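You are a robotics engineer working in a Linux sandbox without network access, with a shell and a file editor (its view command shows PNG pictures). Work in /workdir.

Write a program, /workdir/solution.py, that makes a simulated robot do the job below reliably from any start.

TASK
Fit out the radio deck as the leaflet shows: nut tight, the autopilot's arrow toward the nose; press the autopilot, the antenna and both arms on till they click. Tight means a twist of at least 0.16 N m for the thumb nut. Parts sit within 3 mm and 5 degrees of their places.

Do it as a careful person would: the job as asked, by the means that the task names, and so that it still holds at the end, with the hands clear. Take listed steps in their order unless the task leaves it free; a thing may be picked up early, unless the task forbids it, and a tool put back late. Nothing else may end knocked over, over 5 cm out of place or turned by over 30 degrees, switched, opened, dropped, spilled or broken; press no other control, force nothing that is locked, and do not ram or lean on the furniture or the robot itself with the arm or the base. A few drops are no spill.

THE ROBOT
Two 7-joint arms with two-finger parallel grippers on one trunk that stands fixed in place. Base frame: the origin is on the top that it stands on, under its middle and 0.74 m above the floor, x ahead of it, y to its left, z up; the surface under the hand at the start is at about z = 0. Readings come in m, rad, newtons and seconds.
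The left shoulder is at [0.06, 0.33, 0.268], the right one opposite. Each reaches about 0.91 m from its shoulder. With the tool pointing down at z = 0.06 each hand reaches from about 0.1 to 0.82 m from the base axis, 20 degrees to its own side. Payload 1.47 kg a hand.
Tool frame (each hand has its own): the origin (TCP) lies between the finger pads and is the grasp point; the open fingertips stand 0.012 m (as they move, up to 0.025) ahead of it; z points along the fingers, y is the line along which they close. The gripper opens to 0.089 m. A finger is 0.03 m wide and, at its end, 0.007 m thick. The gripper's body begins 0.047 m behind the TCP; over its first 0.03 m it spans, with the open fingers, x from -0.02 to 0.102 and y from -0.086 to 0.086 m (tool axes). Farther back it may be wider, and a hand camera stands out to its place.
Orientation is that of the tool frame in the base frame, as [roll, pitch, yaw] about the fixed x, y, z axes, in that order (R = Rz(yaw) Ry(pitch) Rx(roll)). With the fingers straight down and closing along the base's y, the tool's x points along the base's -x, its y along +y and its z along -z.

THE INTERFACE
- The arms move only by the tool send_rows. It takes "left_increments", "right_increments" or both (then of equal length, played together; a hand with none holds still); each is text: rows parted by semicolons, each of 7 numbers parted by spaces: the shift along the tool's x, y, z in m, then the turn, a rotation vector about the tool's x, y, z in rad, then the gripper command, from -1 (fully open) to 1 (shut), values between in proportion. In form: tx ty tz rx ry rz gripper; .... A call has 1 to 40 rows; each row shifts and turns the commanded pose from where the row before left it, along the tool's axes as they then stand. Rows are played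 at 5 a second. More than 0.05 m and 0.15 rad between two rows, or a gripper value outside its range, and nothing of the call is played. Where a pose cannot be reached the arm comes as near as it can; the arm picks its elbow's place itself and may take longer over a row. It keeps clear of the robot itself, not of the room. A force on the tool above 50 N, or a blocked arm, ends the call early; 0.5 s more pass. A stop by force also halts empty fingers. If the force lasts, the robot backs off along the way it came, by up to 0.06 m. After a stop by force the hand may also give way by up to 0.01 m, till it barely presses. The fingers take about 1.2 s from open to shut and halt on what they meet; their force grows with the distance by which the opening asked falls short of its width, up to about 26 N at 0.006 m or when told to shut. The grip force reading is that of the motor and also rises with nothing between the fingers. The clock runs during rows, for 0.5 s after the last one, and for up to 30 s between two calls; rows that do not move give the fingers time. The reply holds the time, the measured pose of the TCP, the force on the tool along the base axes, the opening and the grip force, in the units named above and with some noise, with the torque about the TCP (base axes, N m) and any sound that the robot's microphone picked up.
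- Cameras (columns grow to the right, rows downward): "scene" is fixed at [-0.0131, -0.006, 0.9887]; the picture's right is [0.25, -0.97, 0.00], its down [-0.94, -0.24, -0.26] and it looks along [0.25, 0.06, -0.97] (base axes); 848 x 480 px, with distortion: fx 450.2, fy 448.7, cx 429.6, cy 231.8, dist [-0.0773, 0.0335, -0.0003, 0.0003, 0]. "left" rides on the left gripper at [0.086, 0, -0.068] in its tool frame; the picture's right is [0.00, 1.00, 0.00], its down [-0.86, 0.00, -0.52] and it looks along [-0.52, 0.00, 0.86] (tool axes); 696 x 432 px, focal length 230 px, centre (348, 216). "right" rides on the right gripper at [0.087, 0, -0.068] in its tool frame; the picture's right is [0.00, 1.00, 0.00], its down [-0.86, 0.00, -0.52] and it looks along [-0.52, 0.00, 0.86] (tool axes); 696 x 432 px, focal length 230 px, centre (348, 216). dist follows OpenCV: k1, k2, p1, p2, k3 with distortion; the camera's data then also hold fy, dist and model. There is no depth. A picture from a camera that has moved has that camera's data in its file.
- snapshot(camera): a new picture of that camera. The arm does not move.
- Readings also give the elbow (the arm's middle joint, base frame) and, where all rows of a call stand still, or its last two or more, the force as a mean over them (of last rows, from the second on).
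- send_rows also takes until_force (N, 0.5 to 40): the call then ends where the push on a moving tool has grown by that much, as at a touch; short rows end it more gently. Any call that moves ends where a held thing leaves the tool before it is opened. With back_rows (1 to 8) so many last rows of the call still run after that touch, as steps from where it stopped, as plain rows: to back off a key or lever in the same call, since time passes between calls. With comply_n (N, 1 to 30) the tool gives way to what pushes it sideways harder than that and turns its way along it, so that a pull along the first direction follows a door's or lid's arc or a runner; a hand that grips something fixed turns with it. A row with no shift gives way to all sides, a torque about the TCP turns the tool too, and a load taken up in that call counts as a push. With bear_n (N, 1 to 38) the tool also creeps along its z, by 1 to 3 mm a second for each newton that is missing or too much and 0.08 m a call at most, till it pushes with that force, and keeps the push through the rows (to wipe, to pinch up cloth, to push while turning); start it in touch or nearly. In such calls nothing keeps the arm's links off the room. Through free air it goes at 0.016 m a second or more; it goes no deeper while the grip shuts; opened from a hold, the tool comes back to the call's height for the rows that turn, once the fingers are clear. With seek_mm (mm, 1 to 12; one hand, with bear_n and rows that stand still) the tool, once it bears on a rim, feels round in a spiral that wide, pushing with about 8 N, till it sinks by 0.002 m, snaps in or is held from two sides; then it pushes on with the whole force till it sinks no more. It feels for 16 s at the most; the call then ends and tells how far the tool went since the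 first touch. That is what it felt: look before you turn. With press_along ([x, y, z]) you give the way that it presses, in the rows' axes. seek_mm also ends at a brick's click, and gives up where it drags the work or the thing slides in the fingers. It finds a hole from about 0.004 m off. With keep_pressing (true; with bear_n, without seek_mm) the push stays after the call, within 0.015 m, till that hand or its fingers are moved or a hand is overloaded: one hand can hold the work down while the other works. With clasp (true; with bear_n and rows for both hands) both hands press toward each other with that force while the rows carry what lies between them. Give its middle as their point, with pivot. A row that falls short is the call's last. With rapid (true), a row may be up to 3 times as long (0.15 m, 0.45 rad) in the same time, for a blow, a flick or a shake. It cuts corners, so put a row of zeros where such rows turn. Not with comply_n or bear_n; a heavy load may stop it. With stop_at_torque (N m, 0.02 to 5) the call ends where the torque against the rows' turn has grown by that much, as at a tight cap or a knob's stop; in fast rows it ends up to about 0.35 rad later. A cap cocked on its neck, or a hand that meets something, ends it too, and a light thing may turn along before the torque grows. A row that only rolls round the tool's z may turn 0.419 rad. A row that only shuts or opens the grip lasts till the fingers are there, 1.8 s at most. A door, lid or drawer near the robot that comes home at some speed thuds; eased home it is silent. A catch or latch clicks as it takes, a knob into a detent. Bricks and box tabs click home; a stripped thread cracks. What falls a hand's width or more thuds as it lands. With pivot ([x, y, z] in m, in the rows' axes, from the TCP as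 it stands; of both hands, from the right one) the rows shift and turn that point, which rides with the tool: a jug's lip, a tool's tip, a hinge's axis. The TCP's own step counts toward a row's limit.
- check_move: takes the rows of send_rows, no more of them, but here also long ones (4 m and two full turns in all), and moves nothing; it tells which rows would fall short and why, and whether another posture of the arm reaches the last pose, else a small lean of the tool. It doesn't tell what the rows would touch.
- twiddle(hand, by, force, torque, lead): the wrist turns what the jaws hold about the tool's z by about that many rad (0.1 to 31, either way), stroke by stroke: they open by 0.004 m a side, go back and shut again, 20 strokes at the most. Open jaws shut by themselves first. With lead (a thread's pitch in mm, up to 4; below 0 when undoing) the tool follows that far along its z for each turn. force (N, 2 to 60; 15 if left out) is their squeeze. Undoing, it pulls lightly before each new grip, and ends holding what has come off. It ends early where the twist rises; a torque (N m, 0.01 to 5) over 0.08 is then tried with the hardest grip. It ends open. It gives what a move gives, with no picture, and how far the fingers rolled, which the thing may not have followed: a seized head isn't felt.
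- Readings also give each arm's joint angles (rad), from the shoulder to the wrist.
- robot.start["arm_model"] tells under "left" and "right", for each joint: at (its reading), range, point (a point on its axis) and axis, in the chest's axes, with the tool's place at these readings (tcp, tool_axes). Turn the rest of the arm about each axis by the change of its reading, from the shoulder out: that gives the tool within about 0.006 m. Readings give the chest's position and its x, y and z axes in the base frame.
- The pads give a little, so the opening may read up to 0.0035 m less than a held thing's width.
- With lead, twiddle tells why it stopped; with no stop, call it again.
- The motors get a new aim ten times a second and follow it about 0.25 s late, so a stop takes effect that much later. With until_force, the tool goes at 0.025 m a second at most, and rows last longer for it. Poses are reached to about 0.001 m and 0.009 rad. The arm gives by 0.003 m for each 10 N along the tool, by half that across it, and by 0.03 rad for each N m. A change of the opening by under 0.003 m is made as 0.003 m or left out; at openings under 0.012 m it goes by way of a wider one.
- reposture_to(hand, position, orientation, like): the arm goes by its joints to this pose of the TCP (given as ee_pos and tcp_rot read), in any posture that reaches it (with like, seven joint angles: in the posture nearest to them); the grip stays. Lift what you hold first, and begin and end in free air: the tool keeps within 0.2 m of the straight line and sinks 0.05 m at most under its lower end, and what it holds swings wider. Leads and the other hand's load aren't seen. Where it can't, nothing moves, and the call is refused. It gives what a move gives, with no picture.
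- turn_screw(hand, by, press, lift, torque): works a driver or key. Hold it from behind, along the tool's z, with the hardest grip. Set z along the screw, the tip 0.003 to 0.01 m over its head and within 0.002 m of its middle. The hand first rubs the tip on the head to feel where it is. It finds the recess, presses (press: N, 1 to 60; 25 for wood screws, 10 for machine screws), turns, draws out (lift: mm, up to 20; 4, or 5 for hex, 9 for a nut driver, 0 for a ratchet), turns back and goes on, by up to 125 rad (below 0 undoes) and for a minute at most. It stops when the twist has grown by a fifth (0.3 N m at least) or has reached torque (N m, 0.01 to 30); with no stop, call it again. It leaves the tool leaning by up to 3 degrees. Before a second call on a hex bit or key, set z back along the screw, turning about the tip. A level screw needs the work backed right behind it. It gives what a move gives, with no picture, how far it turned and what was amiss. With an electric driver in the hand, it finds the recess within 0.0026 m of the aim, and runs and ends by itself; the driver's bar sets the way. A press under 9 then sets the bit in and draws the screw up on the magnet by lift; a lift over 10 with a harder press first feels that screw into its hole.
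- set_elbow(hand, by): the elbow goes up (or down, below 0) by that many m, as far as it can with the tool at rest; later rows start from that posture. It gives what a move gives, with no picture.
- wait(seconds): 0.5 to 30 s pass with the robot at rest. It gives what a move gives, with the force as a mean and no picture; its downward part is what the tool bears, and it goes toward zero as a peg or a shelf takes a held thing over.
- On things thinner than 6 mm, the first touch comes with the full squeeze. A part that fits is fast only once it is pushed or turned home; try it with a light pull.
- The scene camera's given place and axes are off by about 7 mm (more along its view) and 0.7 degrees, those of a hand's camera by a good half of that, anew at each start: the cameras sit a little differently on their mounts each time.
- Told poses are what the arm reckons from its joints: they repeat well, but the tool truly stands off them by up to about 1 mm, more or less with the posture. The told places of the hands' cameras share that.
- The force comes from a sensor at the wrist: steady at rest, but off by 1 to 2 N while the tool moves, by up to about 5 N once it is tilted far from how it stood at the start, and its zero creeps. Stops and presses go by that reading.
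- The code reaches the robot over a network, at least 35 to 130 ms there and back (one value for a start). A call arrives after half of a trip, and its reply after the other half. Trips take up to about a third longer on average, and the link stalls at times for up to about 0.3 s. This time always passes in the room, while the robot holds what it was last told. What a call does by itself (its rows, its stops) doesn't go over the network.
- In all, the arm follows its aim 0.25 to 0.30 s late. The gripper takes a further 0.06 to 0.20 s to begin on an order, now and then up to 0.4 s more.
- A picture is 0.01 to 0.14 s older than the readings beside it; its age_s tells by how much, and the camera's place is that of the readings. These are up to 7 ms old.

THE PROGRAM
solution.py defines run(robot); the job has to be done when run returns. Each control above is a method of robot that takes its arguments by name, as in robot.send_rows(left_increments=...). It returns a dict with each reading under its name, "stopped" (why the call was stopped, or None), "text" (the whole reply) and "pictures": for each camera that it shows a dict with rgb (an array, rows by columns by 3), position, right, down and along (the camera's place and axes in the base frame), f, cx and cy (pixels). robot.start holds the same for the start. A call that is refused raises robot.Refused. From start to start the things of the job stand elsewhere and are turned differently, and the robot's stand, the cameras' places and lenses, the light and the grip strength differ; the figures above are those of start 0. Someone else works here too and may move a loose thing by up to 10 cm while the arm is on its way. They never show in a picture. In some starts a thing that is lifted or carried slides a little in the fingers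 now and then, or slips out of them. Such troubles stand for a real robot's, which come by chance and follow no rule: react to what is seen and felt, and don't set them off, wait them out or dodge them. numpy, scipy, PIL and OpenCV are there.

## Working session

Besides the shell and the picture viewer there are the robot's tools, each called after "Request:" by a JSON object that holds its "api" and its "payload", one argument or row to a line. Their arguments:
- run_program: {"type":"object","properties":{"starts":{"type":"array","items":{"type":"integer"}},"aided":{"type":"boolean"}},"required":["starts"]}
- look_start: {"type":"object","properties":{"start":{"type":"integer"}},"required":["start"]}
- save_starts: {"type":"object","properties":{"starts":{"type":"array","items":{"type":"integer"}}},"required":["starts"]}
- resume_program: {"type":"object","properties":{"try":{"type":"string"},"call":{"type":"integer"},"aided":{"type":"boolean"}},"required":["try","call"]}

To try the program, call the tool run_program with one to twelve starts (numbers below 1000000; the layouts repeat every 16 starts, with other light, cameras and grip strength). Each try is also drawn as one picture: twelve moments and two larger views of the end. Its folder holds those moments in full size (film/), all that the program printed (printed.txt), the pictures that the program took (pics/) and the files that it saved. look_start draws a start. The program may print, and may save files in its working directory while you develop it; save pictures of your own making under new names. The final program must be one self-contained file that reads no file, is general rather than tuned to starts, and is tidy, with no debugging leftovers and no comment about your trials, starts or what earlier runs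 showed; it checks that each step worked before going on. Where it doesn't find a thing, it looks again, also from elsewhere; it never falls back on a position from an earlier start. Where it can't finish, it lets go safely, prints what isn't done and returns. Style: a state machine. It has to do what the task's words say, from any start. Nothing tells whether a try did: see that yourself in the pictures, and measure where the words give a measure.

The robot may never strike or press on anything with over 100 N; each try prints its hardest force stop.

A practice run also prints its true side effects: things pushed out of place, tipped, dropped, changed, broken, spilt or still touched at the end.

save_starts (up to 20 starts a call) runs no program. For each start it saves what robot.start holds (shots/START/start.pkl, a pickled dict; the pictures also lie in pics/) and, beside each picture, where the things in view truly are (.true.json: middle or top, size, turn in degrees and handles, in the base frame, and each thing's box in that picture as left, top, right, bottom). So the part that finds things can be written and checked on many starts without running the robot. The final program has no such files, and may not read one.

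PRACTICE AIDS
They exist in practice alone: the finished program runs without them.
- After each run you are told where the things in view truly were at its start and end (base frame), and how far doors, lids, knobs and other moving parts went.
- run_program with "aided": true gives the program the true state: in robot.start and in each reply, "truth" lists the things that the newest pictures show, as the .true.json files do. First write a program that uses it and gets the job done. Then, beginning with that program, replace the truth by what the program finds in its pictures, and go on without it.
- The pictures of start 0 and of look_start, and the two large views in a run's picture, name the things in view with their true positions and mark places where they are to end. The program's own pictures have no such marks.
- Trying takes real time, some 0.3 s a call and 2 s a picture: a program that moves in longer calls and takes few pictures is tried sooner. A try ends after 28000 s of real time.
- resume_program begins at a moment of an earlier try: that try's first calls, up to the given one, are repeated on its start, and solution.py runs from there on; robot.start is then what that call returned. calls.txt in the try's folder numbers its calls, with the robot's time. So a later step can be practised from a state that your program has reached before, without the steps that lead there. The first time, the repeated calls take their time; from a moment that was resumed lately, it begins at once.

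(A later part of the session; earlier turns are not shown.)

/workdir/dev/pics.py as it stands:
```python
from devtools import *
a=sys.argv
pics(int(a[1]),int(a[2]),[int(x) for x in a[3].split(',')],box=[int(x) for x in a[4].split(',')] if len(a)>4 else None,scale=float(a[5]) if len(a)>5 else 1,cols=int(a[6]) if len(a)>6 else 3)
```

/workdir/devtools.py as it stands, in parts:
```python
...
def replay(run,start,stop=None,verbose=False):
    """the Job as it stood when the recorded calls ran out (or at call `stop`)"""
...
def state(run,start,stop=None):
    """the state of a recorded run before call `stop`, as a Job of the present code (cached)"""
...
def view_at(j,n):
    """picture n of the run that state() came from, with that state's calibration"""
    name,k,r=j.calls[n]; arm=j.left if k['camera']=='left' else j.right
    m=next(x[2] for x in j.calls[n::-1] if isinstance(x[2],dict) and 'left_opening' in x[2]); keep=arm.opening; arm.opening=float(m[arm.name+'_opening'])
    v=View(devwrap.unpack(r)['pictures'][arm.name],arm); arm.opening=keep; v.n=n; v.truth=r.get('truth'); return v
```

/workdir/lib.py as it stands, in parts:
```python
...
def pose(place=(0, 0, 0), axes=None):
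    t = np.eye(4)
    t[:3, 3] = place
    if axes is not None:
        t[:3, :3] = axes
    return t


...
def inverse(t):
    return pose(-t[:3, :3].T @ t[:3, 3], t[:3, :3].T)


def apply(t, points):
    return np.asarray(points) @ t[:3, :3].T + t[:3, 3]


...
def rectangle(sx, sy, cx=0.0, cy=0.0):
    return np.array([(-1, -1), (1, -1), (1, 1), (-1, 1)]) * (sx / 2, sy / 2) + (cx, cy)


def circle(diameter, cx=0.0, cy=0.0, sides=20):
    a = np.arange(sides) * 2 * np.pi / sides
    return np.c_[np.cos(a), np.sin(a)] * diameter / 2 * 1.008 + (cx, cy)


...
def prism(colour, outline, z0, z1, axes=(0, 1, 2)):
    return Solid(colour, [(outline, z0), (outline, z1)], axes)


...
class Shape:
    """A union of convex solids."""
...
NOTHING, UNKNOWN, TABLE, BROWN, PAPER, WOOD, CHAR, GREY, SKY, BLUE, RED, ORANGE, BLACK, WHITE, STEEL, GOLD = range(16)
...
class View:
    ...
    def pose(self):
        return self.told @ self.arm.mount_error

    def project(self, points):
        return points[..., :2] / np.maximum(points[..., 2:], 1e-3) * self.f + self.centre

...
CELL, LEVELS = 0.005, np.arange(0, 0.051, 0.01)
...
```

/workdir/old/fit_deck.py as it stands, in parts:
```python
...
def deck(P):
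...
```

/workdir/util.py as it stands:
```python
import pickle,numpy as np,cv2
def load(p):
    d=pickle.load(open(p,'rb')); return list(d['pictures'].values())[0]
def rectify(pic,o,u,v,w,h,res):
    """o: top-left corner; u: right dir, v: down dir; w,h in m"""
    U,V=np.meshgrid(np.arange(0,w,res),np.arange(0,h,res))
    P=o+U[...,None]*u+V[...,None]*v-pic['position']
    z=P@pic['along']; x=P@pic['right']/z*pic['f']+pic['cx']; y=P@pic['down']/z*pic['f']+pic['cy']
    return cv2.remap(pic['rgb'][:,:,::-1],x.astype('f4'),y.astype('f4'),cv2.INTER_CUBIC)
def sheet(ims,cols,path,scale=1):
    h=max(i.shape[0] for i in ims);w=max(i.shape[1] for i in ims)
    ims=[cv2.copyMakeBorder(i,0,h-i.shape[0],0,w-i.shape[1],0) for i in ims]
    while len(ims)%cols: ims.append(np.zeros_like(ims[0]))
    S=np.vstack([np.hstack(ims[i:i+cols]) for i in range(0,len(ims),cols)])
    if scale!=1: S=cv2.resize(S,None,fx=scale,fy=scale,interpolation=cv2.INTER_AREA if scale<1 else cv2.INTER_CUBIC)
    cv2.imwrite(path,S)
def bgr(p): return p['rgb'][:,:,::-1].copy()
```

```bash
cd /workdir; cp -r src bak/src_g; grep -n -i "above 50\|force.*50\|50 N" runs/025_start29/log.txt | cut -c1-420; n=$(grep -n -i "50 N" runs/025_start29/log.txt | head -1 | cut -d: -f1); sed -n "$((n-14)),$((n+14))p" runs/025_start29/log.txt | grep -v "^STATE" | cut -c1-190
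```

```text
142:  #68 send_rows l n=6 {'until_force': 6} t=120.0 p=[0.1505, 0.1775, 0.0596] f=[-0.5, -0.5, -0.1] w=0.018 q3=0.031  | 
257:  #131 send_rows l n=3 {'until_force': 6} t=224.7 p=[0.281, 0.1505, 0.0324] f=[-0.4, -0.4, -0.2] w=0.0368 q3=0.005  | 
320:  #161 send_rows l n=2 {'until_force': 12} t=421.7 p=[0.1607, 0.4627, 0.0503] f=[-0.1, 1.0, 0.6] w=0.036 q3=-0.007  | 
382:  #193 send_rows l n=2 {'until_force': 12} t=473.4 p=[0.2201, 0.3262, 0.0507] f=[-0.3, -0.5, -1.1] w=0.036 q3=-0.024  | 
406:  #203 send_rows l n=6 {'until_force': 6} t=487.6 p=[0.2919, 0.1353, 0.0468] f=[-0.2, -0.7, -1.0] w=0.036 q3=0.047 stopped in row 6 (left hand): the force on the tool passed its limit at 50 N (the readings are from after the stop); the commanded pose is now the measured one | stops so far: 1, the hardest at 50 N
411:  #204 send_rows l n=2 {'until_force': 12} t=489.0 p=[0.2919, 0.1356, 0.0622] f=[-0.3, -0.2, -0.9] w=0.036 q3=0.051  | stops so far: 1, the hardest at 50 N
412:  #205 send_rows l n=4  t=490.5 p=[0.2917, 0.1353, 0.1081] f=[0.0, -0.3, -1.0] w=0.036 q3=0.056  | stops so far: 1, the hardest at 50 N
414:  #206 reposture_to l n=1  t=491.9 p=[0.298, 0.1399, 0.105] f=[0.5, -0.5, -0.6] w=0.036 q3=0.003  | stops so far: 1, the hardest at 50 N
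419:  #208 send_rows l n=4 {'until_force': 6} t=495.4 p=[0.2973, 0.1404, 0.0541] f=[0.0, -0.4, -0.8] w=0.036 q3=0.01 stopped in row 4 (left hand): TOUCH | stops so far: 1, the hardest at 50 N
421:  #209 send_rows l n=1  t=496.4 p=[0.297, 0.14, 0.0542] f=[-0.4, 1.8, 0.5] w=0.048 q3=0.01  | stops so far: 1, the hardest at 50 N
422:  #210 send_rows l n=5  t=498.1 p=[0.3164, 0.129, 0.1203] f=[0.5, -0.6, 0.0] w=0.048 q3=0.012  | stops so far: 1, the hardest at 50 N
424:  #211 send_rows l n=1  t=499.5 p=[0.3166, 0.129, 0.1203] f=[0.4, -0.6, -0.2] w=0.0888 q3=0.012  | stops so far: 1, the hardest at 50 N
425:  #212 reposture_to l n=1  t=502.4 p=[0.2803, 0.1502, 0.16] f=[-0.2, 0.2, -0.1] w=0.0888 q3=0.0  | stops so far: 1, the hardest at 50 N
427:  #214 reposture_to l n=1  t=505.6 p=[0.2797, 0.1501, 0.1595] f=[-0.1, -0.1, -0.3] w=0.0888 q3=-0.005  | stops so far: 1, the hardest at 50 N
429:  #216 reposture_to l n=1  t=508.8 p=[0.2798, 0.1502, 0.1602] f=[-0.1, -0.1, 0.2] w=0.0888 q3=0.049  | stops so far: 1, the hardest at 50 N
437:  #218 reposture_to l n=1  t=513.8 p=[0.2788, 0.1671, 0.1197] f=[-0.2, 0.0, 0.1] w=0.0888 q3=-0.002  | stops so far: 1, the hardest at 50 N
438:  #219 send_rows l n=1  t=515.7 p=[0.2788, 0.1671, 0.1196] f=[-0.2, 0.0, 0.0] w=0.0236 q3=-0.002  | stops so far: 1, the hardest at 50 N
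441:  #221 send_rows l n=7 {'until_force': 6} t=519.6 p=[0.2789, 0.1683, 0.0487] f=[0.2, 0.2, 0.2] w=0.0236 q3=0.0  | stops so far: 1, the hardest at 50 N
444:  #223 send_rows l n=3 {'until_force': 6} t=521.4 p=[0.2788, 0.1686, 0.0317] f=[-0.2, 0.1, 0.3] w=0.0236 q3=-0.002  | stops so far: 1, the hardest at 50 N
446:  #224 send_rows l n=1  t=522.9 p=[0.2787, 0.1687, 0.0317] f=[-0.2, 0.1, 0.2] w=0.012 q3=-0.002  | stops so far: 1, the hardest at 50 N
447:  #225 send_rows l n=2 {'until_force': 12} t=524.3 p=[0.2786, 0.1686, 0.0464] f=[-0.2, -0.2, -0.3] w=0.012 q3=-0.002  | stops so far: 1, the hardest at 50 N
448:  #226 send_rows l n=5  t=526.0 p=[0.2784, 0.1686, 0.1165] f=[-0.1, 0.2, -0.3] w=0.012 q3=0.0  | stops so far: 1, the hardest at 50 N
450:  #227 reposture_to l n=1  t=527.6 p=[0.3217, 0.3101, 0.1159] f=[-0.1, 0.7, -0.5] w=0.012 q3=-0.021  | stops so far: 1, the hardest at 50 N
456:  #229 send_rows l n=2 {'until_force': 6} t=529.8 p=[0.3224, 0.31, 0.0906] f=[-0.1, 0.2, -0.1] w=0.012 q3=-0.023  | stops so far: 1, the hardest at 50 N
461:  #231 send_rows l n=1 {'until_force': 6} t=531.0 p=[0.3222, 0.31, 0.0872] f=[0.1, 0.4, 0.2] w=0.012 q3=-0.023  | stops so far: 1, the hardest at 50 N
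463:  #232 send_rows l n=4 {'until_force': 5} t=532.4 p=[0.3225, 0.3099, 0.0828] f=[0.1, 0.1, -0.2] w=0.012 q3=-0.024 stopped in row 3 (left hand): TOUCH | stops so far: 1, the hardest at 50 N
465:  #233 send_rows l n=14 {'bear_n': 8, 'press_along': [0.002382294164055604, -0.0015825421319350984, 0.9999959101090946], 'comply_n': 1.5} t=535.8 p=[0.3224, 0.3104, 0.0787] f=[0.2, 1.2, 6.7] w=0.012 q3=-0.026  | stops so far: 1, the hardest at 50 N
468:  #234 send_rows l n=8 {'bear_n': 10, 'press_along': [0.0029999955000020247, 0.003592629694411733, 0.9999890464594494], 'comply_n': 2} t=538.1 p=[0.3225, 0.3107, 0.0787] f=[-0.4, -0.4, 8.8] w=0.012 q3=-0.028  | stops so far: 1, the hardest at 50 N
470:  #235 send_rows l n=8 {'bear_n': 22, 'press_along': [0.0019999986666669333, 0.003592638676016657, 0.9999915464406073], 'comply_n': 2} t=540.4 p=[0.3221, 0.3107, 0.0771] f=[-1.8, 1.7, 21.7] w=0.012 q3=-0.019  | heard: snap stops so far: 1, the hardest at 50 N
472:  #236 send_rows l n=1  t=541.8 p=[0.3219, 0.3107, 0.077] f=[-0.1, 0.1, -0.1] w=0.0176 q3=-0.021  | stops so far: 1, the hardest at 50 N
473:  #237 reposture_to l n=1  t=542.7 p=[0.322, 0.3107, 0.0771] f=[-0.2, 0.0, -0.1] w=0.0176 q3=-0.021  | stops so far: 1, the hardest at 50 N
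474:  #238 send_rows l n=4  t=544.1 p=[0.3217, 0.3107, 0.1217] f=[-0.1, -0.1, -0.3] w=0.0176 q3=-0.023  | stops so far: 1, the hardest at 50 N
478:  #240 send_rows l n=1  t=546.4 p=[0.3219, 0.3105, 0.1225] f=[0.0, 0.0, -0.2] w=0.0888 q3=-0.023  | stops so far: 1, the hardest at 50 N
479:  #241 reposture_to l n=1  t=547.6 p=[0.3218, 0.313, 0.1597] f=[-0.4, 0.0, -0.1] w=0.0888 q3=-0.023  | stops so far: 1, the hardest at 50 N
481:  #243 reposture_to l n=1  t=550.8 p=[0.3217, 0.3126, 0.1597] f=[-0.3, 0.2, 0.0] w=0.0888 q3=0.005  | stops so far: 1, the hardest at 50 N
483:  #245 reposture_to l n=1  t=554.0 p=[0.3217, 0.3125, 0.1602] f=[0.3, 0.0, -0.2] w=0.0888 q3=0.023  | stops so far: 1, the hardest at 50 N
491:  #247 reposture_to l n=1  t=558.2 p=[0.211, 0.5458, 0.1204] f=[0.0, 0.3, 0.0] w=0.0888 q3=-0.009  | stops so far: 1, the hardest at 50 N
492:  #248 send_rows l n=1  t=559.6 p=[0.2112, 0.5456, 0.1203] f=[0.0, 0.4, -0.3] w=0.046 q3=-0.009  | stops so far: 1, the hardest at 50 N
495:  #250 send_rows l n=7 {'until_force': 6} t=563.2 p=[0.2117, 0.5444, 0.0581] f=[-0.4, 0.3, -0.1] w=0.046 q3=-0.016  | stops so far: 1, the hardest at 50 N
498:  #252 send_rows l n=4 {'until_force': 6} t=565.7 p=[0.2115, 0.5441, 0.0254] f=[-0.2, -0.2, 0.2] w=0.046 q3=-0.023  | stops so far: 1, the hardest at 50 N
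500:  #253 send_rows l n=1  t=567.1 p=[0.2116, 0.5442, 0.0256] f=[0.0, -0.1, 0.3] w=0.034 q3=-0.023  | stops so far: 1, the hardest at 50 N
501:  #254 send_rows l n=3 {'until_force': 12} t=568.6 p=[0.2108, 0.5441, 0.0412] f=[0.2, 0.3, -0.4] w=0.034 q3=-0.023  | stops so far: 1, the hardest at 50 N
502:  #255 send_rows l n=5  t=570.2 p=[0.2109, 0.5434, 0.1108] f=[0.3, 0.1, -1.1] w=0.034 q3=-0.026  | stops so far: 1, the hardest at 50 N
504:  #256 reposture_to l n=1  t=571.5 p=[0.3115, 0.4842, 0.1108] f=[-0.4, -0.1, -0.9] w=0.034 q3=-0.01  | stops so far: 1, the hardest at 50 N
510:  #258 send_rows l n=3 {'until_force': 6} t=574.1 p=[0.3115, 0.4841, 0.0745] f=[0.1, 0.1, -0.9] w=0.034 q3=-0.014  | stops so far: 1, the hardest at 50 N
515:  #260 send_rows l n=1 {'until_force': 6} t=575.5 p=[0.3113, 0.4843, 0.0705] f=[0.0, 0.0, -0.9] w=0.034 q3=-0.016  | stops so far: 1, the hardest at 50 N
517:  #261 send_rows l n=5 {'until_force': 5} t=577.3 p=[0.3116, 0.4841, 0.0594] f=[-0.2, 0.1, 0.6] w=0.034 q3=-0.017 stopped in row 5 (left hand): TOUCH | stops so far: 1, the hardest at 50 N
520:  #262 send_rows l n=1  t=578.4 p=[0.3117, 0.4841, 0.0594] f=[0.1, 0.2, 0.3] w=0.04 q3=-0.017  | stops so far: 1, the hardest at 50 N
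521:  #263 send_rows l n=6  t=580.2 p=[0.3113, 0.4843, 0.1201] f=[0.1, 0.0, -0.2] w=0.04 q3=-0.021  | stops so far: 1, the hardest at 50 N
530:  #265 reposture_to l n=1  t=584.1 p=[0.3012, 0.6394, 0.1199] f=[0.1, 0.0, 0.1] w=0.04 q3=-0.079  | stops so far: 1, the hardest at 50 N
531:  #266 send_rows l n=1  t=585.2 p=[0.3013, 0.6392, 0.1199] f=[0.2, 0.0, 0.0] w=0.048 q3=-0.079  | stops so far: 1, the hardest at 50 N
534:  #268 send_rows l n=6 {'until_force': 6} t=588.9 p=[0.3015, 0.6394, 0.0542] f=[0.2, -0.2, -0.1] w=0.048 q3=-0.086  | stops so far: 1, the hardest at 50 N
537:  #270 send_rows l n=3 {'until_force': 6} t=591.1 p=[0.3008, 0.6394, 0.0286] f=[-0.1, 0.4, -0.1] w=0.048 q3=-0.084  | stops so far: 1, the hardest at 50 N
539:  #271 send_rows l n=1  t=592.6 p=[0.3008, 0.6394, 0.0289] f=[-0.4, 0.4, 0.2] w=0.036 q3=-0.084  | stops so far: 1, the hardest at 50 N
540:  #272 send_rows l n=2 {'until_force': 12} t=594.0 p=[0.3014, 0.6401, 0.0443] f=[0.0, 0.1, -0.3] w=0.036 q3=-0.087  | stops so far: 1, the hardest at 50 N
541:  #273 send_rows l n=5  t=595.7 p=[0.3009, 0.64, 0.1134] f=[-0.3, 0.1, -0.7] w=0.036 q3=-0.098  | stops so far: 1, the hardest at 50 N
543:  #274 reposture_to l n=1  t=599.1 p=[0.3117, 0.4241, 0.1135] f=[0.1, 0.3, -0.3] w=0.036 q3=-0.017  | stops so far: 1, the hardest at 50 N
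549:  #276 send_rows l n=3 {'until_force': 6} t=601.8 p=[0.3122, 0.4245, 0.0761] f=[-0.1, 0.2, -0.4] w=0.036 q3=-0.016  | stops so far: 1, the hardest at 50 N
554:  #278 send_rows l n=1 {'until_force': 6} t=603.3 p=[0.3115, 0.4245, 0.0721] f=[0.1, 0.1, -0.5] w=0.036 q3=-0.014  | stops so far: 1, the hardest at 50 N
556:  #279 send_rows l n=4 {'until_force': 5} t=604.8 p=[0.3109, 0.4245, 0.0678] f=[-0.1, -0.4, -0.7] w=0.036 q3=-0.016 stopped in row 4 (left hand): TOUCH | stops so far: 1, the hardest at 50 N
559:  #280 send_rows l n=8 {'bear_n': 10, 'press_along': [0.002269628549431461, -0.0038030519566353074, 0.9999901927429402], 'comply_n': 2} t=607.1 p=[0.3111, 0.4243, 0.066] f=[0.3, -1.3, 7.9] w=0.036 q3=-0.017  | stops so far: 1, the hardest at 50 N
561:  #281 send_rows l n=8 {'bear_n': 22, 'press_along': [-0.0019999986666669333, -0.003592638676016657, 0.9999915464406072], 'comply_n': 2} t=609.3 p=[0.3114, 0.424, 0.0655] f=[-2.9, 0.2, 23.3] w=0.036 q3=-0.009  | heard: snap stops so far: 1, the hardest at 50 N
563:  #282 send_rows l n=1  t=610.9 p=[0.3116, 0.4241, 0.0654] f=[-0.4, 0.0, -0.2] w=0.042 q3=-0.01  | heard: pop stops so far: 1, the hardest at 50 N
564:  #283 reposture_to l n=1  t=611.8 p=[0.3117, 0.4241, 0.0655] f=[-0.1, -0.2, -0.2] w=0.042 q3=-0.01  | stops so far: 1, the hardest at 50 N
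565:  #284 send_rows l n=4  t=613.2 p=[0.3112, 0.4241, 0.1203] f=[0.1, 0.2, 0.1] w=0.042 q3=-0.012  | stops so far: 1, the hardest at 50 N
567:  #285 reposture_to l n=1  t=614.8 p=[0.3114, 0.4241, 0.1231] f=[0.3, 0.0, -0.3] w=0.042 q3=-0.003  | stops so far: 1, the hardest at 50 N
568:  #286 send_rows l n=1  t=616.4 p=[0.3116, 0.4243, 0.1232] f=[0.3, 0.1, -0.2] w=0.0 q3=-0.003  | stops so far: 1, the hardest at 50 N
569:  #287 send_rows l n=4 {'until_force': 5} t=618.8 p=[0.3109, 0.4242, 0.0862] f=[0.3, 0.4, -0.2] w=0.0 q3=-0.005  | stops so far: 1, the hardest at 50 N
570:  #288 send_rows l n=6 {'until_force': 2} t=620.7 p=[0.312, 0.4247, 0.0785] f=[-0.1, 0.1, 0.4] w=0.0 q3=-0.005 stopped in row 6 (left hand): TOUCH | stops so far: 1, the hardest at 50 N
571:  #289 send_rows l n=8 {'bear_n': 10, 'press_along': [-0.0, -0.0, 1.0], 'comply_n': 2} t=623.0 p=[0.3119, 0.4246, 0.0783] f=[-0.7, -0.5, 8.7] w=0.0 q3=-0.005  | stops so far: 1, the hardest at 50 N
573:  #290 send_rows l n=8 {'bear_n': 22, 'press_along': [-0.0019999986666669337, -0.00040734558424889995, 0.9999979170352848], 'comply_n': 2} t=625.2 p=[0.3116, 0.4246, 0.077] f=[1.1, -2.6, 20.3] w=0.0 q3=-0.014  | heard: snap stops so far: 1, the hardest at 50 N
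575:  #291 reposture_to l n=1  t=626.1 p=[0.3114, 0.4246, 0.0771] f=[-0.2, 0.2, 1.0] w=0.0 q3=-0.014  | stops so far: 1, the hardest at 50 N
576:  #292 send_rows l n=4  t=627.5 p=[0.3114, 0.4244, 0.1217] f=[0.1, 0.1, -0.2] w=0.0 q3=-0.012  | stops so far: 1, the hardest at 50 N
585:  #294 reposture_to l n=1  t=632.5 p=[0.3924, 0.4152, 0.1204] f=[0.0, 0.3, -0.3] w=0.0 q3=-0.005  | stops so far: 1, the hardest at 50 N
586:  #295 send_rows l n=1  t=635.1 p=[0.3935, 0.4153, 0.12] f=[0.1, 0.0, -0.1] w=0.0536 q3=0.0  | stops so far: 1, the hardest at 50 N
589:  #297 send_rows l n=4 {'until_force': 6} t=637.8 p=[0.3933, 0.4151, 0.0797] f=[-0.1, 0.3, -0.2] w=0.0536 q3=-0.002  | stops so far: 1, the hardest at 50 N
592:  #299 send_rows l n=4 {'until_force': 6} t=640.5 p=[0.3928, 0.4152, 0.0415] f=[-0.2, 0.1, 0.1] w=0.0536 q3=-0.002  | stops so far: 1, the hardest at 50 N
594:  #300 send_rows l n=1  t=642.2 p=[0.3928, 0.4152, 0.0417] f=[0.0, 0.1, 0.3] w=0.042 q3=-0.002  | stops so far: 1, the hardest at 50 N
595:  #301 send_rows l n=2 {'until_force': 12} t=643.7 p=[0.3931, 0.4149, 0.0561] f=[-0.3, 0.1, -1.0] w=0.042 q3=-0.003  | stops so far: 1, the hardest at 50 N
596:  #302 send_rows l n=5  t=645.3 p=[0.3924, 0.4146, 0.1262] f=[0.1, 0.2, -0.2] w=0.042 q3=-0.003  | stops so far: 1, the hardest at 50 N
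598:  #303 reposture_to l n=1  t=647.3 p=[0.4389, 0.1795, 0.1245] f=[-0.2, 0.4, -1.1] w=0.042 q3=0.031  | stops so far: 1, the hardest at 50 N
603:  #305 send_rows l n=5 {'until_force': 6} t=651.2 p=[0.4392, 0.1802, 0.0527] f=[-0.2, -0.3, -0.5] w=0.042 q3=0.026  | stops so far: 1, the hardest at 50 N
604:  #306 send_rows l n=12 {'until_force': 2.5} t=654.0 p=[0.439, 0.1798, 0.0401] f=[-0.3, 0.0, -0.1] w=0.042 q3=0.024 stopped in row 10 (left hand): TOUCH | stops so far: 1, the hardest at 50 N
606:  #307 send_rows l n=1  t=655.2 p=[0.439, 0.1798, 0.04] f=[-0.3, -0.4, -0.9] w=0.0536 q3=0.024  | stops so far: 1, the hardest at 50 N
607:  #308 send_rows l n=6  t=657.0 p=[0.4415, 0.1638, 0.12] f=[0.1, -0.3, -1.0] w=0.0536 q3=0.058  | stops so far: 1, the hardest at 50 N
609:  #309 send_rows l n=1  t=658.5 p=[0.4411, 0.1648, 0.1198] f=[-0.2, -0.2, -0.6] w=0.0888 q3=0.058  | stops so far: 1, the hardest at 50 N
610:  #310 reposture_to l n=1  t=660.6 p=[0.4405, 0.1699, 0.1599] f=[0.1, 0.2, 0.0] w=0.0888 q3=0.01  | stops so far: 1, the hardest at 50 N
612:  #312 reposture_to l n=1  t=663.8 p=[0.4402, 0.1701, 0.1602] f=[-0.1, 0.1, 0.0] w=0.0888 q3=0.103  | stops so far: 1, the hardest at 50 N
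614:  #314 reposture_to l n=1  t=667.0 p=[0.44, 0.17, 0.1602] f=[-0.3, 0.3, -0.3] w=0.0888 q3=0.066  | stops so far: 1, the hardest at 50 N
622:  #316 reposture_to l n=1  t=674.1 p=[0.4381, 0.2161, 0.12] f=[0.1, 0.6, 0.7] w=0.0888 q3=-0.028  | stops so far: 1, the hardest at 50 N
623:  #317 send_rows l n=1  t=675.6 p=[0.4385, 0.2161, 0.1199] f=[0.0, 0.5, 0.7] w=0.0536 q3=-0.028  | stops so far: 1, the hardest at 50 N
626:  #319 send_rows l n=5 {'until_force': 6} t=678.5 p=[0.4379, 0.2133, 0.0729] f=[-0.2, 0.5, 0.7] w=0.0536 q3=-0.016  | stops so far: 1, the hardest at 50 N
629:  #321 send_rows l n=4 {'until_force': 6} t=681.1 p=[0.4397, 0.1981, 0.0381] f=[0.1, 0.6, -0.1] w=0.0536 q3=0.028  | stops so far: 1, the hardest at 50 N
631:  #322 send_rows l n=1  t=683.1 p=[0.4396, 0.1983, 0.0381] f=[0.1, 0.5, 0.3] w=0.0412 q3=0.026  | stops so far: 1, the hardest at 50 N
632:  #323 send_rows l n=2 {'until_force': 12} t=684.5 p=[0.4403, 0.1983, 0.0531] f=[0.2, 0.4, -0.1] w=0.0412 q3=0.016  | stops so far: 1, the hardest at 50 N
633:  #324 send_rows l n=5  t=686.2 p=[0.44, 0.199, 0.1233] f=[0.1, 0.6, 0.3] w=0.0412 q3=-0.003  | stops so far: 1, the hardest at 50 N
635:  #325 reposture_to l n=1  t=688.3 p=[0.3802, 0.3751, 0.1633] f=[0.8, 0.0, 0.5] w=0.0412 q3=-0.031  | stops so far: 1, the hardest at 50 N
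636:  #326 reposture_to l n=1  t=690.3 p=[0.3208, 0.5514, 0.1479] f=[0.8, -0.5, 0.2] w=0.0412 q3=-0.002  | stops so far: 1, the hardest at 50 N
642:  #328 send_rows l n=2 {'until_force': 6} t=692.3 p=[0.3216, 0.5516, 0.1243] f=[1.2, -0.6, 0.0] w=0.0412 q3=-0.005  | stops so far: 1, the hardest at 50 N
647:  #330 send_rows l n=1 {'until_force': 6} t=693.6 p=[0.3219, 0.5516, 0.1212] f=[1.1, -0.4, 0.3] w=0.0412 q3=-0.005  | stops so far: 1, the hardest at 50 N
649:  #331 send_rows l n=8 {'until_force': 5} t=695.0 p=[0.3221, 0.5511, 0.1169] f=[0.6, -0.6, 0.7] w=0.0412 q3=-0.005 stopped in row 4 (left hand): TOUCH | stops so far: 1, the hardest at 50 N
651:  #332 send_rows l n=14 {'bear_n': 8, 'press_along': [0.7099365238891072, 0.002807902721497734, 0.704260071089195], 'comply_n': 1.5} t=698.4 p=[0.3219, 0.5518, 0.1018] f=[1.4, -1.0, 6.5] w=0.0412 q3=-0.007  | stops so far: 1, the hardest at 50 N
654:  #333 send_rows l n=8 {'bear_n': 10, 'press_along': [0.7222154228841886, -0.0011015873576157298, 0.6916673112512304], 'comply_n': 2} t=700.7 p=[0.322, 0.5517, 0.1017] f=[-0.2, 0.0, 9.2] w=0.0412 q3=-0.009  | stops so far: 1, the hardest at 50 N
656:  #334 send_rows l n=8 {'bear_n': 22, 'press_along': [0.722906729849704, 0.0011004365685142736, 0.6909447510310541], 'comply_n': 2} t=703.0 p=[0.3217, 0.5513, 0.1002] f=[-0.7, -1.7, 22.4] w=0.0412 q3=-0.009  | heard: snap stops so far: 1, the hardest at 50 N
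658:  #335 send_rows l n=1  t=705.0 p=[0.3214, 0.5511, 0.1001] f=[0.7, -0.2, 0.3] w=0.048 q3=-0.009  | stops so far: 1, the hardest at 50 N
659:  #336 reposture_to l n=1  t=705.9 p=[0.3214, 0.5511, 0.1002] f=[0.7, -0.3, 0.3] w=0.048 q3=-0.009  | stops so far: 1, the hardest at 50 N
660:  #337 send_rows l n=4  t=707.4 p=[0.3446, 0.5748, 0.1312] f=[0.8, -0.1, 0.3] w=0.048 q3=-0.014  | stops so far: 1, the hardest at 50 N
666:  #339 send_rows l n=1  t=709.2 p=[0.3446, 0.5746, 0.131] f=[0.8, 0.0, 0.1] w=0.0888 q3=-0.014  | stops so far: 1, the hardest at 50 N
667:  #340 reposture_to l n=1  t=712.1 p=[0.3114, 0.4249, 0.18] f=[-0.1, 0.6, -0.2] w=0.0888 q3=0.021  | stops so far: 1, the hardest at 50 N
669:  #342 reposture_to l n=1  t=715.4 p=[0.3114, 0.4246, 0.1799] f=[-0.3, 0.3, 0.0] w=0.0888 q3=0.0  | stops so far: 1, the hardest at 50 N
671:  #344 reposture_to l n=1  t=718.6 p=[0.3113, 0.4246, 0.1796] f=[0.2, 0.2, -0.3] w=0.0888 q3=0.01  | stops so far: 1, the hardest at 50 N
  #198 snap left
deck [1.2 0.  0.3] [-0.   0.1  0.1] sup 0.86 agr 0.45 px 31575 share 0.71 sd [0.2 0.2 0.1]
  loose [-4.9 -0.  -3.3] [ -0.  -29.8  -0.3] sup 0.77 agr -0.03 px 1334 share 1.00 sd [1.5 0.9 1.3] sd turn 3.1 first 0.55
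in hand [-2.5 -0.1 -5.7] [ -0.  -29.8  -0.3] sup 0.77
unfit
  #199 send_rows l n=2 {'until_force': 35} t=480.8 p=[0.3431, 0.3117, 0.0959] f=[0.1, -1.1, -0.7] w=0.036 q3=-0.044  | 
  #200 send_rows l n=1  t=481.6 p=[0.3438, 0.3121, 0.1029] f=[0.6, -0.6, -0.3] w=0.036 q3=-0.045  | 
  #201 reposture_to l n=1  t=483.6 p=[0.2873, 0.1401, 0.1092] f=[-0.1, 0.5, -0.1] w=0.036 q3=0.002  | 
  #202 snap left
  loose [2.2 0.3 5.3] [ 0.  33.7 -0.1] sup 0.91 agr 0.35 px 895 share 1.00 sd [1.4 0.4 1.3] sd turn 1.4 first 0.42
in hand [2.7 0.3 4.8] [ 0.  33.7 -0.1] sup 0.91
  #203 send_rows l n=6 {'until_force': 6} t=487.6 p=[0.2919, 0.1353, 0.0468] f=[-0.2, -0.7, -1.0] w=0.036 q3=0.047 stopped in row 6 (left hand): the force on the tool passed its limit at 50 
set down height 26.3
TROUBLE something is in the way where it was to be put down
  #204 send_rows l n=2 {'until_force': 12} t=489.0 p=[0.2919, 0.1356, 0.0622] f=[-0.3, -0.2, -0.9] w=0.036 q3=0.051  | stops so far: 1, the hardest at 50 N
  #205 send_rows l n=4  t=490.5 p=[0.2917, 0.1353, 0.1081] f=[0.0, -0.3, -1.0] w=0.036 q3=0.056  | stops so far: 1, the hardest at 50 N
  #206 reposture_to l n=1  t=491.9 p=[0.298, 0.1399, 0.105] f=[0.5, -0.5, -0.6] w=0.036 q3=0.003  | stops so far: 1, the hardest at 50 N
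  #207 snap left
  loose [ 0.2 -0.2  0.3] [-0.1 -5.1  0.4] sup 0.81 agr -0.07 px 1014 share 1.00 sd [1.5 0.4 1.3] sd turn 1.3 
in hand [ 0.2 -0.2  0.3] [-0.1 -5.1  0.4] sup 0.81
  #208 send_rows l n=4 {'until_force': 6} t=495.4 p=[0.2973, 0.1404, 0.0541] f=[0.0, -0.4, -0.8] w=0.036 q3=0.01 stopped in row 4 (left hand): TOUCH | stops so far: 1, the hardest at 50 N
set down height 21.7
```

```bash
cd /workdir; sed -i 's/ and l!=r\[.stopped.\]\]/ and l!=r["stopped"] and not l.startswith("stops so far")]/' devwrap.py; W=140 X='cpu|board|calib|hover|loose|in hand|deck' ./ev 25 33 0 400 | awk -F: '($1>=50 && $1<=235)' | grep -v "score [0-9][0-9] \|score [0-9] " | cut -c1-135 | head -44; grep "TROUBLE the hand met" -B1 runs/025_start33/log.txt | grep "#" | cut -c1-150
```

```text
55: deck [-0.1  0.1  0.2] [-0. -0. -0.] sup 0.97 agr 0.54 px 32352 share 0.95 sd [0.1 0.1 0.2]
55:   loose [ 0.1 -0.2 -0.2] [ 0.3  0.1 -0.6] sup 0.80 agr 0.29 px 3018 share 1.00 sd [0.4 0.4 0.5] sd turn 0.4 
55: in hand [-0.  -0.4 -0.1] [ 0.   0.  -0.1] sup 0.79
57: deck [0.2 0.1 0.4] [-0. -0.  0.] sup 0.95 agr 0.52 px 45050 share 0.91 sd [0.1 0.1 0.1]
57:   loose [ 0.2  0.1 -0.1] [ 0.3  0.3 -0. ] sup 0.75 agr 0.37 px 3017 share 1.00 sd [0.5 0.4 0.7] sd turn 0.5 
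57: in hand [0. 0. 0.] [ 0.  0. -0.] sup 0.74
59: height [-0.8  0.  24.5]
60: slide height [-1.8 -0.1 -0.7]
64: fitted servo [-0.6 -0.7 -0.3] [-0.8 -0.7  0.3] sup 0.94 agr 0.54 px 1517 share 0.94 sd [0.9 0.4 1.5]
64: ==== STEP rear servo
64: move left 1.9 final tip [ 6.   0.  28.4] z [ 0.  0. -1.] 0.02 0.006 0.003 [0. 0. 0.]
67: hover [ 0.   0.3 -0. ] [-0.  0. -0.] sup 0.95 agr 0.61 px 1488 share 1.00 sd [0.3 0.2 0.4]
69: hover [-0.2 -0.1  0. ] [-0.   0.   0.1] sup 0.98 agr 0.62 px 2086 share 1.00 sd [0.2 0.2 0.4]
73: TROUBLE the servo slipped out of the fingers
80: servo  at [0.4751 0.1746 0.0102] up 0.00 score 3283 agree 0.64 support 0.96 px 5536 share 1.00
80: move left 22.6 [0.2979 0.0339 0.01  ] tip [ 0.  -3.7 25.3] z [ 0.     -0.9659  0.2588] 0.054 0.0025 0.006 [0.    0.008 0.002]
83: hover [-0.3  0.4  0. ] [-0.   0.   0.2] sup 0.81 agr 0.62 px 2047 share 1.00 sd [0.2 0.2 0.4]
85: hover [-0.2  0.3 -0.1] [-0.  -0.  -0.2] sup 0.92 agr 0.63 px 3952 share 1.00 sd [0.1 0.2 0.3]
91:   loose [-0.8 -0.2 -0.4] [ 0.1 -0.3 -0.3] sup 0.94 agr 0.60 px 6160 share 1.00 sd [0.3 0.1 0.3] sd turn 0.6 
91: in hand [-0.1 -0.2 -1.2] [ 0.  -0.  -0.3] sup 0.96
93: set down height 1.2
102: servo  at [ 0.5027 -0.0184  0.0404] up -0.95 score 559 agree 0.62 support 0.41 px 3384 share 1.00
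102: servo  at [0.2989 0.0327 0.0102] up -0.00 score 2597 agree 0.62 support 0.88 px 5102 share 1.00
102: move left 14.7 [0.3  0.03 0.  ] tip [ 0.   0.4 20.8] z [ 0.    -0.866 -0.5  ] 0.054 0.006 0.006 [0. 0. 0.]
105: hover [0.6 0.6 0. ] [ 0.  0. -0.] sup 0.91 agr 0.57 px 2581 share 1.00 sd [0.4 0.2 0.4]
106: TROUBLE the hand met something on its way down
114: servo  at [0.299  0.0329 0.0102] up -0.00 score 2361 agree 0.62 support 0.83 px 5065 share 1.00
114: move right 16.8 [ 0.26 -0.01  0.  ] tip [ 0.   0.4 20.8] z [ 0.    -0.866 -0.5  ] 0.054 0.006 0.006 [0. 0. 0.]
121: calibrated right [-2.6761 -3.6675  4.6061 -4.1132  0.4862 -4.7786 -0.7296  0.6873 -0.5352] [[417 579 544]
121:  [442 590 562]]
124: hover [-0.8  1.6 -0. ] [-0.   0.  -0.2] sup 0.98 agr 0.59 px 2867 share 1.00 sd [0.4 0.1 0.3]
125: TROUBLE the hand met something on its way down
133: servo  at [0.2984 0.0343 0.0103] up 0.00 score 3092 agree 0.62 support 0.92 px 5709 share 1.00
133: move left 17.7 [0.24   0.03   0.0045] tip [ 0.   3.5 26.7] z [ 0.     -0.7071 -0.7071] 0.054 0.006 0.006 [0. 0. 0.]
138: hover [ 1.4 -1.3 -0. ] [0.  0.  0.2] sup 0.91 agr 0.62 px 1749 share 1.00 sd [0.3 0.3 0.4]
139: TROUBLE the hand met something on its way down
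147: servo  at [0.299  0.0327 0.0102] up -0.00 score 2411 agree 0.62 support 0.84 px 5079 share 1.00
147: drag left [0.3198 0.0292 0.0448] z [ 0.  0. -1.] x [ 0.5   -0.866  0.   ] by [0.0193 0.0052 0.    ]
161: servo  at [ 0.4931 -0.0045  0.01  ] up 0.00 score 377 agree 0.61 support 0.38 px 2664 share 1.00
161: servo  at [0.318  0.0358 0.0103] up -0.00 score 2638 agree 0.62 support 0.89 px 5088 share 1.00
161: move right 20.1 [0.24   0.03   0.0045] tip [ 0.   3.5 26.7] z [ 0.     -0.7071 -0.7071] 0.054 0.006 0.006 [0. 0. 0.]
165: hover [-0.4  1.9  0. ] [ 0.  -0.   0.1] sup 0.89 agr 0.64 px 1933 share 1.00 sd [0.2 0.2 0.4]
166: TROUBLE the hand met something on its way down
174: servo  at [0.3177 0.0373 0.0104] up 0.00 score 2947 agree 0.62 support 0.89 px 5686 share 1.00
  #106 send_rows l n=7 {'until_force': 6} t=184.1 p=[0.3525, 0.0237, 0.0874] f=[-0.5, 0.5, 1.1] w=0.066 q3=0.021 stopped in row 4 (left hand): TOUCH |
  #125 send_rows r n=7 {'until_force': 6} t=217.5 p=[0.3514, 0.0244, 0.0874] f=[-0.9, 0.1, 0.0] w=0.066 q3=0.007 stopped in row 4 (right hand): TOUCH 
  #139 send_rows l n=7 {'until_force': 6} t=243.1 p=[0.3718, 0.0214, 0.0713] f=[0.1, 0.0, 0.2] w=0.066 q3=0.065 stopped in row 5 (left hand): TOUCH | 
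  #166 send_rows r n=7 {'until_force': 6} t=294.4 p=[0.3912, 0.024, 0.0817] f=[-1.1, -0.2, 0.6] w=0.066 q3=0.061 stopped in row 4 (right hand): TOUCH 
```

```bash
cd /workdir; cat > /tmp/a.py <<'E'
from devtools import *
import devwrap
from lib import *
j=state(25,33,106)
c=j.calls
print([b.pose[:2,3].round(3) for b in j.room.boards], j.room.deck.pose[:2,3])
for n,a in ((106,j.left),(125,j.right),(139,j.left),(166,j.right)):
    r=c[n][2]; h=a.name; T=pose(r[h+'_ee_pos'],Rotation.from_euler('xyz',r[h+'_tcp_rot']).as_matrix())
    print(n,'x',T[:3,0].round(2),'z',T[:3,2].round(2),'cam',apply(T,(0.1,0,-0.07)).round(3),'flange',apply(T,(0,0,-0.15)).round(3))
    cl=j.room.clutter; p=apply(inverse(T),cl); k=np.argmin(np.linalg.norm(p-(0.1,0,-0.07),axis=1)); print('  nearest clutter',cl[k],p[k].round(3))
E
./py /tmp/a.py;  ./py dev/pics.py 25 33 105,109,111 0,0,696,432 0.62
```

```text
[array([0.526, 0.37 ]), array([ 0.534, -0.183]), array([0.54 , 0.978])] [0.3635 0.29  ]
106 x [ 0.86 -0.15 -0.5 ] z [-0.49  0.09 -0.87] cam [0.472 0.003 0.098] flange [0.426 0.01  0.218]
  nearest clutter [ 0.485 -0.01   0.05 ] [ 0.137  0.011 -0.035]
125 x [ 0.85 -0.15 -0.5 ] z [-0.49  0.09 -0.87] cam [0.471 0.003 0.098] flange [0.425 0.011 0.217]
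  nearest clutter [ 0.485 -0.01   0.05 ] [ 0.138  0.011 -0.037]
139 x [-0.7   0.12  0.7 ] z [-0.7   0.12 -0.71] cam [0.351 0.025 0.191] flange [0.476 0.004 0.178]
  nearest clutter [ 0.445 -0.04   0.05 ] [-0.074 -0.048 -0.043]
166 x [-0.7   0.12  0.7 ] z [-0.69  0.12 -0.71] cam [0.369 0.027 0.202] flange [0.495 0.006 0.189]
  nearest clutter [ 0.445 -0.04   0.05 ] [-0.068 -0.054 -0.022]Traceback (most recent call last):
  File "/workdir/dev/pics.py", line 3, in <module>
    pics(int(a[1]),int(a[2]),[int(x) for x in a[3].split(',')],box=[int(x) for x in a[4].split(',')] if len(a)>4 else None,scale=float(a[5]) if len(a)>5 else 1,cols=int(a[6]) if len(a)>6 else 3)
    ~~~~^^^^^^^^^^^^^^^^^^^^^^^^^^^^^^^^^^^^^^^^^^^^^^^^^^^^^^^^^^^^^^^^^^^^^^^^^^^^^^^^^^^^^^^^^^^^^^^^^^^^^^^^^^^^^^^^^^^^^^^^^^^^^^^^^^^^^^^^^^^^^^^^^^^^^^^^^^^^^^^^^^^^^^^^^^^^^^^^^^^^^^^^^^
  File "/workdir/devtools.py", line 56, in pics
    im=(next(iter(devwrap.unpack(c[n][2])['pictures'].values()))['rgb'][:,:,::-1]*1.3).clip(0,255).astype('u1')
        ~~~~^^^^^^^^^^^^^^^^^^^^^^^^^^^^^^^^^^^^^^^^^^^^^^^^^^^^
StopIteration
```

View /workdir/view/p.png

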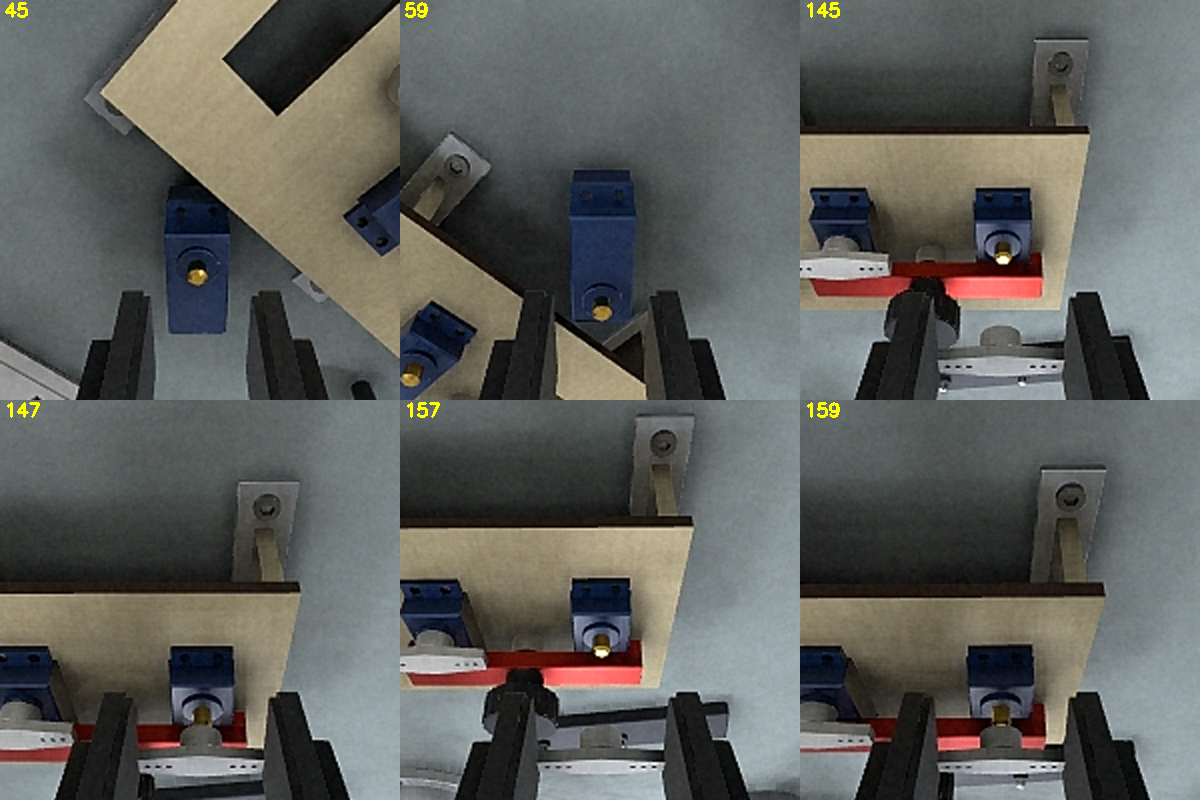

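```bash
cd /workdir; grep "snap left" runs/025_start33/log.txt | awk '{print $1}' | tr '\n' ' ' | cut -c1-260; ./py dev/pics.py 25 33 97,99,101 0,0,696,432 0.62
```

```text
#5 #8 #10 #12 #14 #16 #18 #20 #22 #25 #27 #33 #40 #42 #44 #47 #49 #55 #57 #64 #67 #69 #76 #78 #80 #83 #85 #91 #98 #100 #102 #105 #110 #112 #114 #138 #143 #145 #147 #157 #159 #161 #179 #181 #187 #194 #196 #198 #201 #203 #209 #216 #218 #220 #223 #225 #233 #235 #Traceback (most recent call last):
  File "/workdir/dev/pics.py", line 3, in <module>
    pics(int(a[1]),int(a[2]),[int(x) for x in a[3].split(',')],box=[int(x) for x in a[4].split(',')] if len(a)>4 else None,scale=float(a[5]) if len(a)>5 else 1,cols=int(a[6]) if len(a)>6 else 3)
    ~~~~^^^^^^^^^^^^^^^^^^^^^^^^^^^^^^^^^^^^^^^^^^^^^^^^^^^^^^^^^^^^^^^^^^^^^^^^^^^^^^^^^^^^^^^^^^^^^^^^^^^^^^^^^^^^^^^^^^^^^^^^^^^^^^^^^^^^^^^^^^^^^^^^^^^^^^^^^^^^^^^^^^^^^^^^^^^^^^^^^^^^^^^^^^
  File "/workdir/devtools.py", line 56, in pics
    im=(next(iter(devwrap.unpack(c[n][2])['pictures'].values()))['rgb'][:,:,::-1]*1.3).clip(0,255).astype('u1')
        ~~~~^^^^^^^^^^^^^^^^^^^^^^^^^^^^^^^^^^^^^^^^^^^^^^^^^^^^
StopIteration
```

View /workdir/view/p.png

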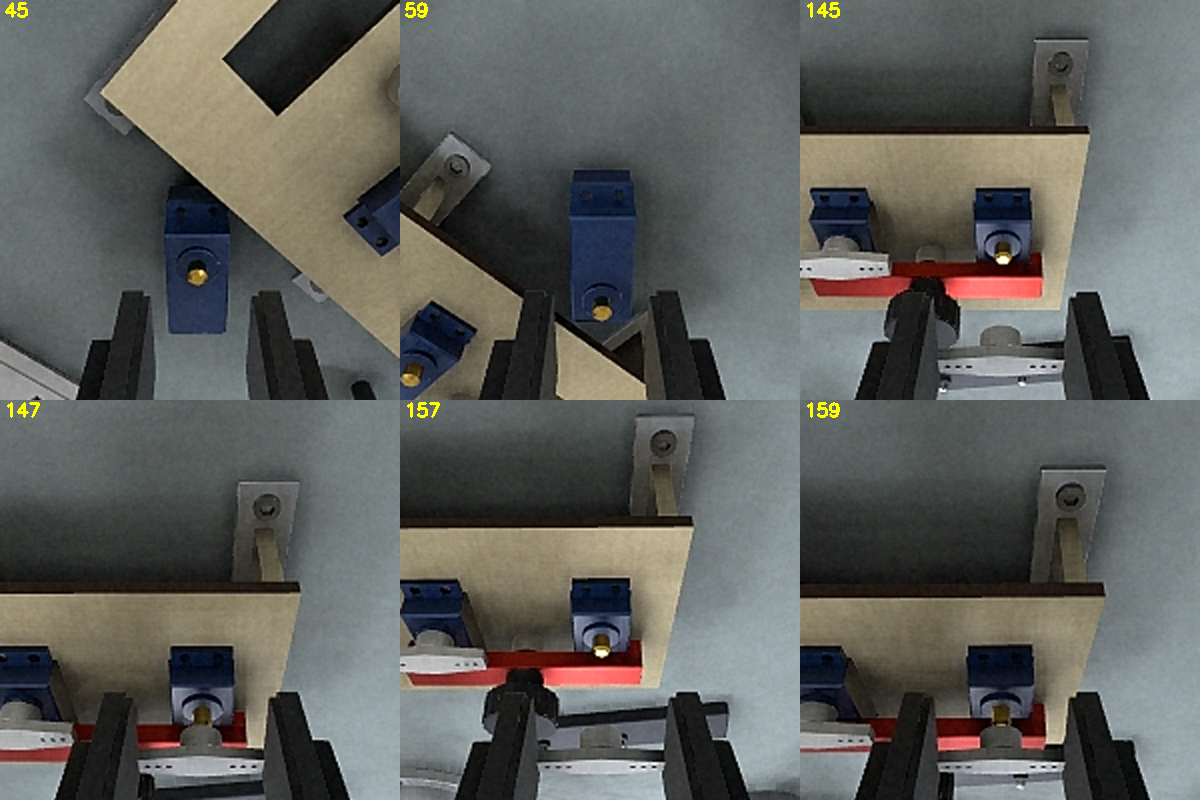

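```bash
cd /workdir; rm view/p.png; ./py dev/pics.py 25 33 98,100,102 0,0,696,432 0.62 && cat > /tmp/a.py <<'E'
from devtools import *
import lib
from lib import *
lib.LEVELS=np.r_[0:50:10,50:126:15]/1000
j=replay(25,33,23)
cl=j.room.clutter; print(len(cl))
H=np.zeros((140,280)); i=np.round((cl[:,:2]-(0,-0.45))/CELL).astype(int); np.maximum.at(H,(i[:,0],i[:,1]),cl[:,2]+0.005)
im=cv2.applyColorMap((H/0.13*255).astype('u1')[::-1,::-1],cv2.COLORMAP_JET); im[H[::-1,::-1]==0]=255
im=cv2.resize(im,None,fx=4.6,fy=3,interpolation=0)
p=cv2.imread('view/p.png'); im=cv2.resize(im,(p.shape[1],420),interpolation=0); cv2.imwrite('view/q.png',np.vstack([p,im]))
E
./py /tmp/a.py
```

```text
replay ended: end 23
10724
```

View /workdir/view/q.png

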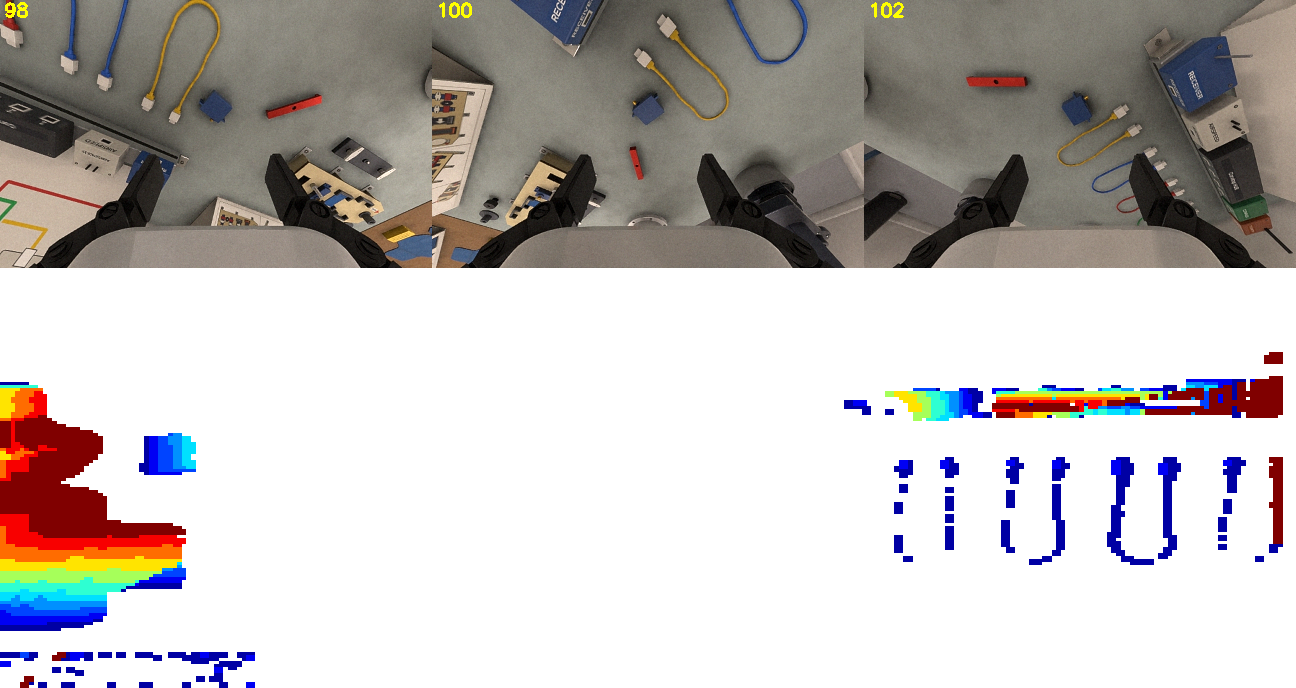

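```bash
cd /workdir; cat > /tmp/a.py <<'E'
from devtools import *
from lib import *
j=state(25,33,106); ims=[]
S=Shape([prism(UNKNOWN,rectangle(100,480,135,-500),0,105)])
for n in (102,22,16):
    v=view_at(j,n); im=(v.rgb[:,:,::-1]*1.3).clip(0,255).astype('u1').copy()
    for a,b in S.edges[:,:2]:
        p=apply(inverse(v.pose)@j.room.deck.pose,np.linspace(a,b,200)); p=p[p[:,2]>0.02]
        for q in v.project(p): cv2.circle(im,tuple(int(x) for x in q.clip(-9,999)),0,(0,0,255))
    ims.append(im[:,266:] if n!=16 else im[:,266:])
cv2.imwrite('view/q.png',np.hstack(ims))
E
./py /tmp/a.py
```

```text
(no output)
```

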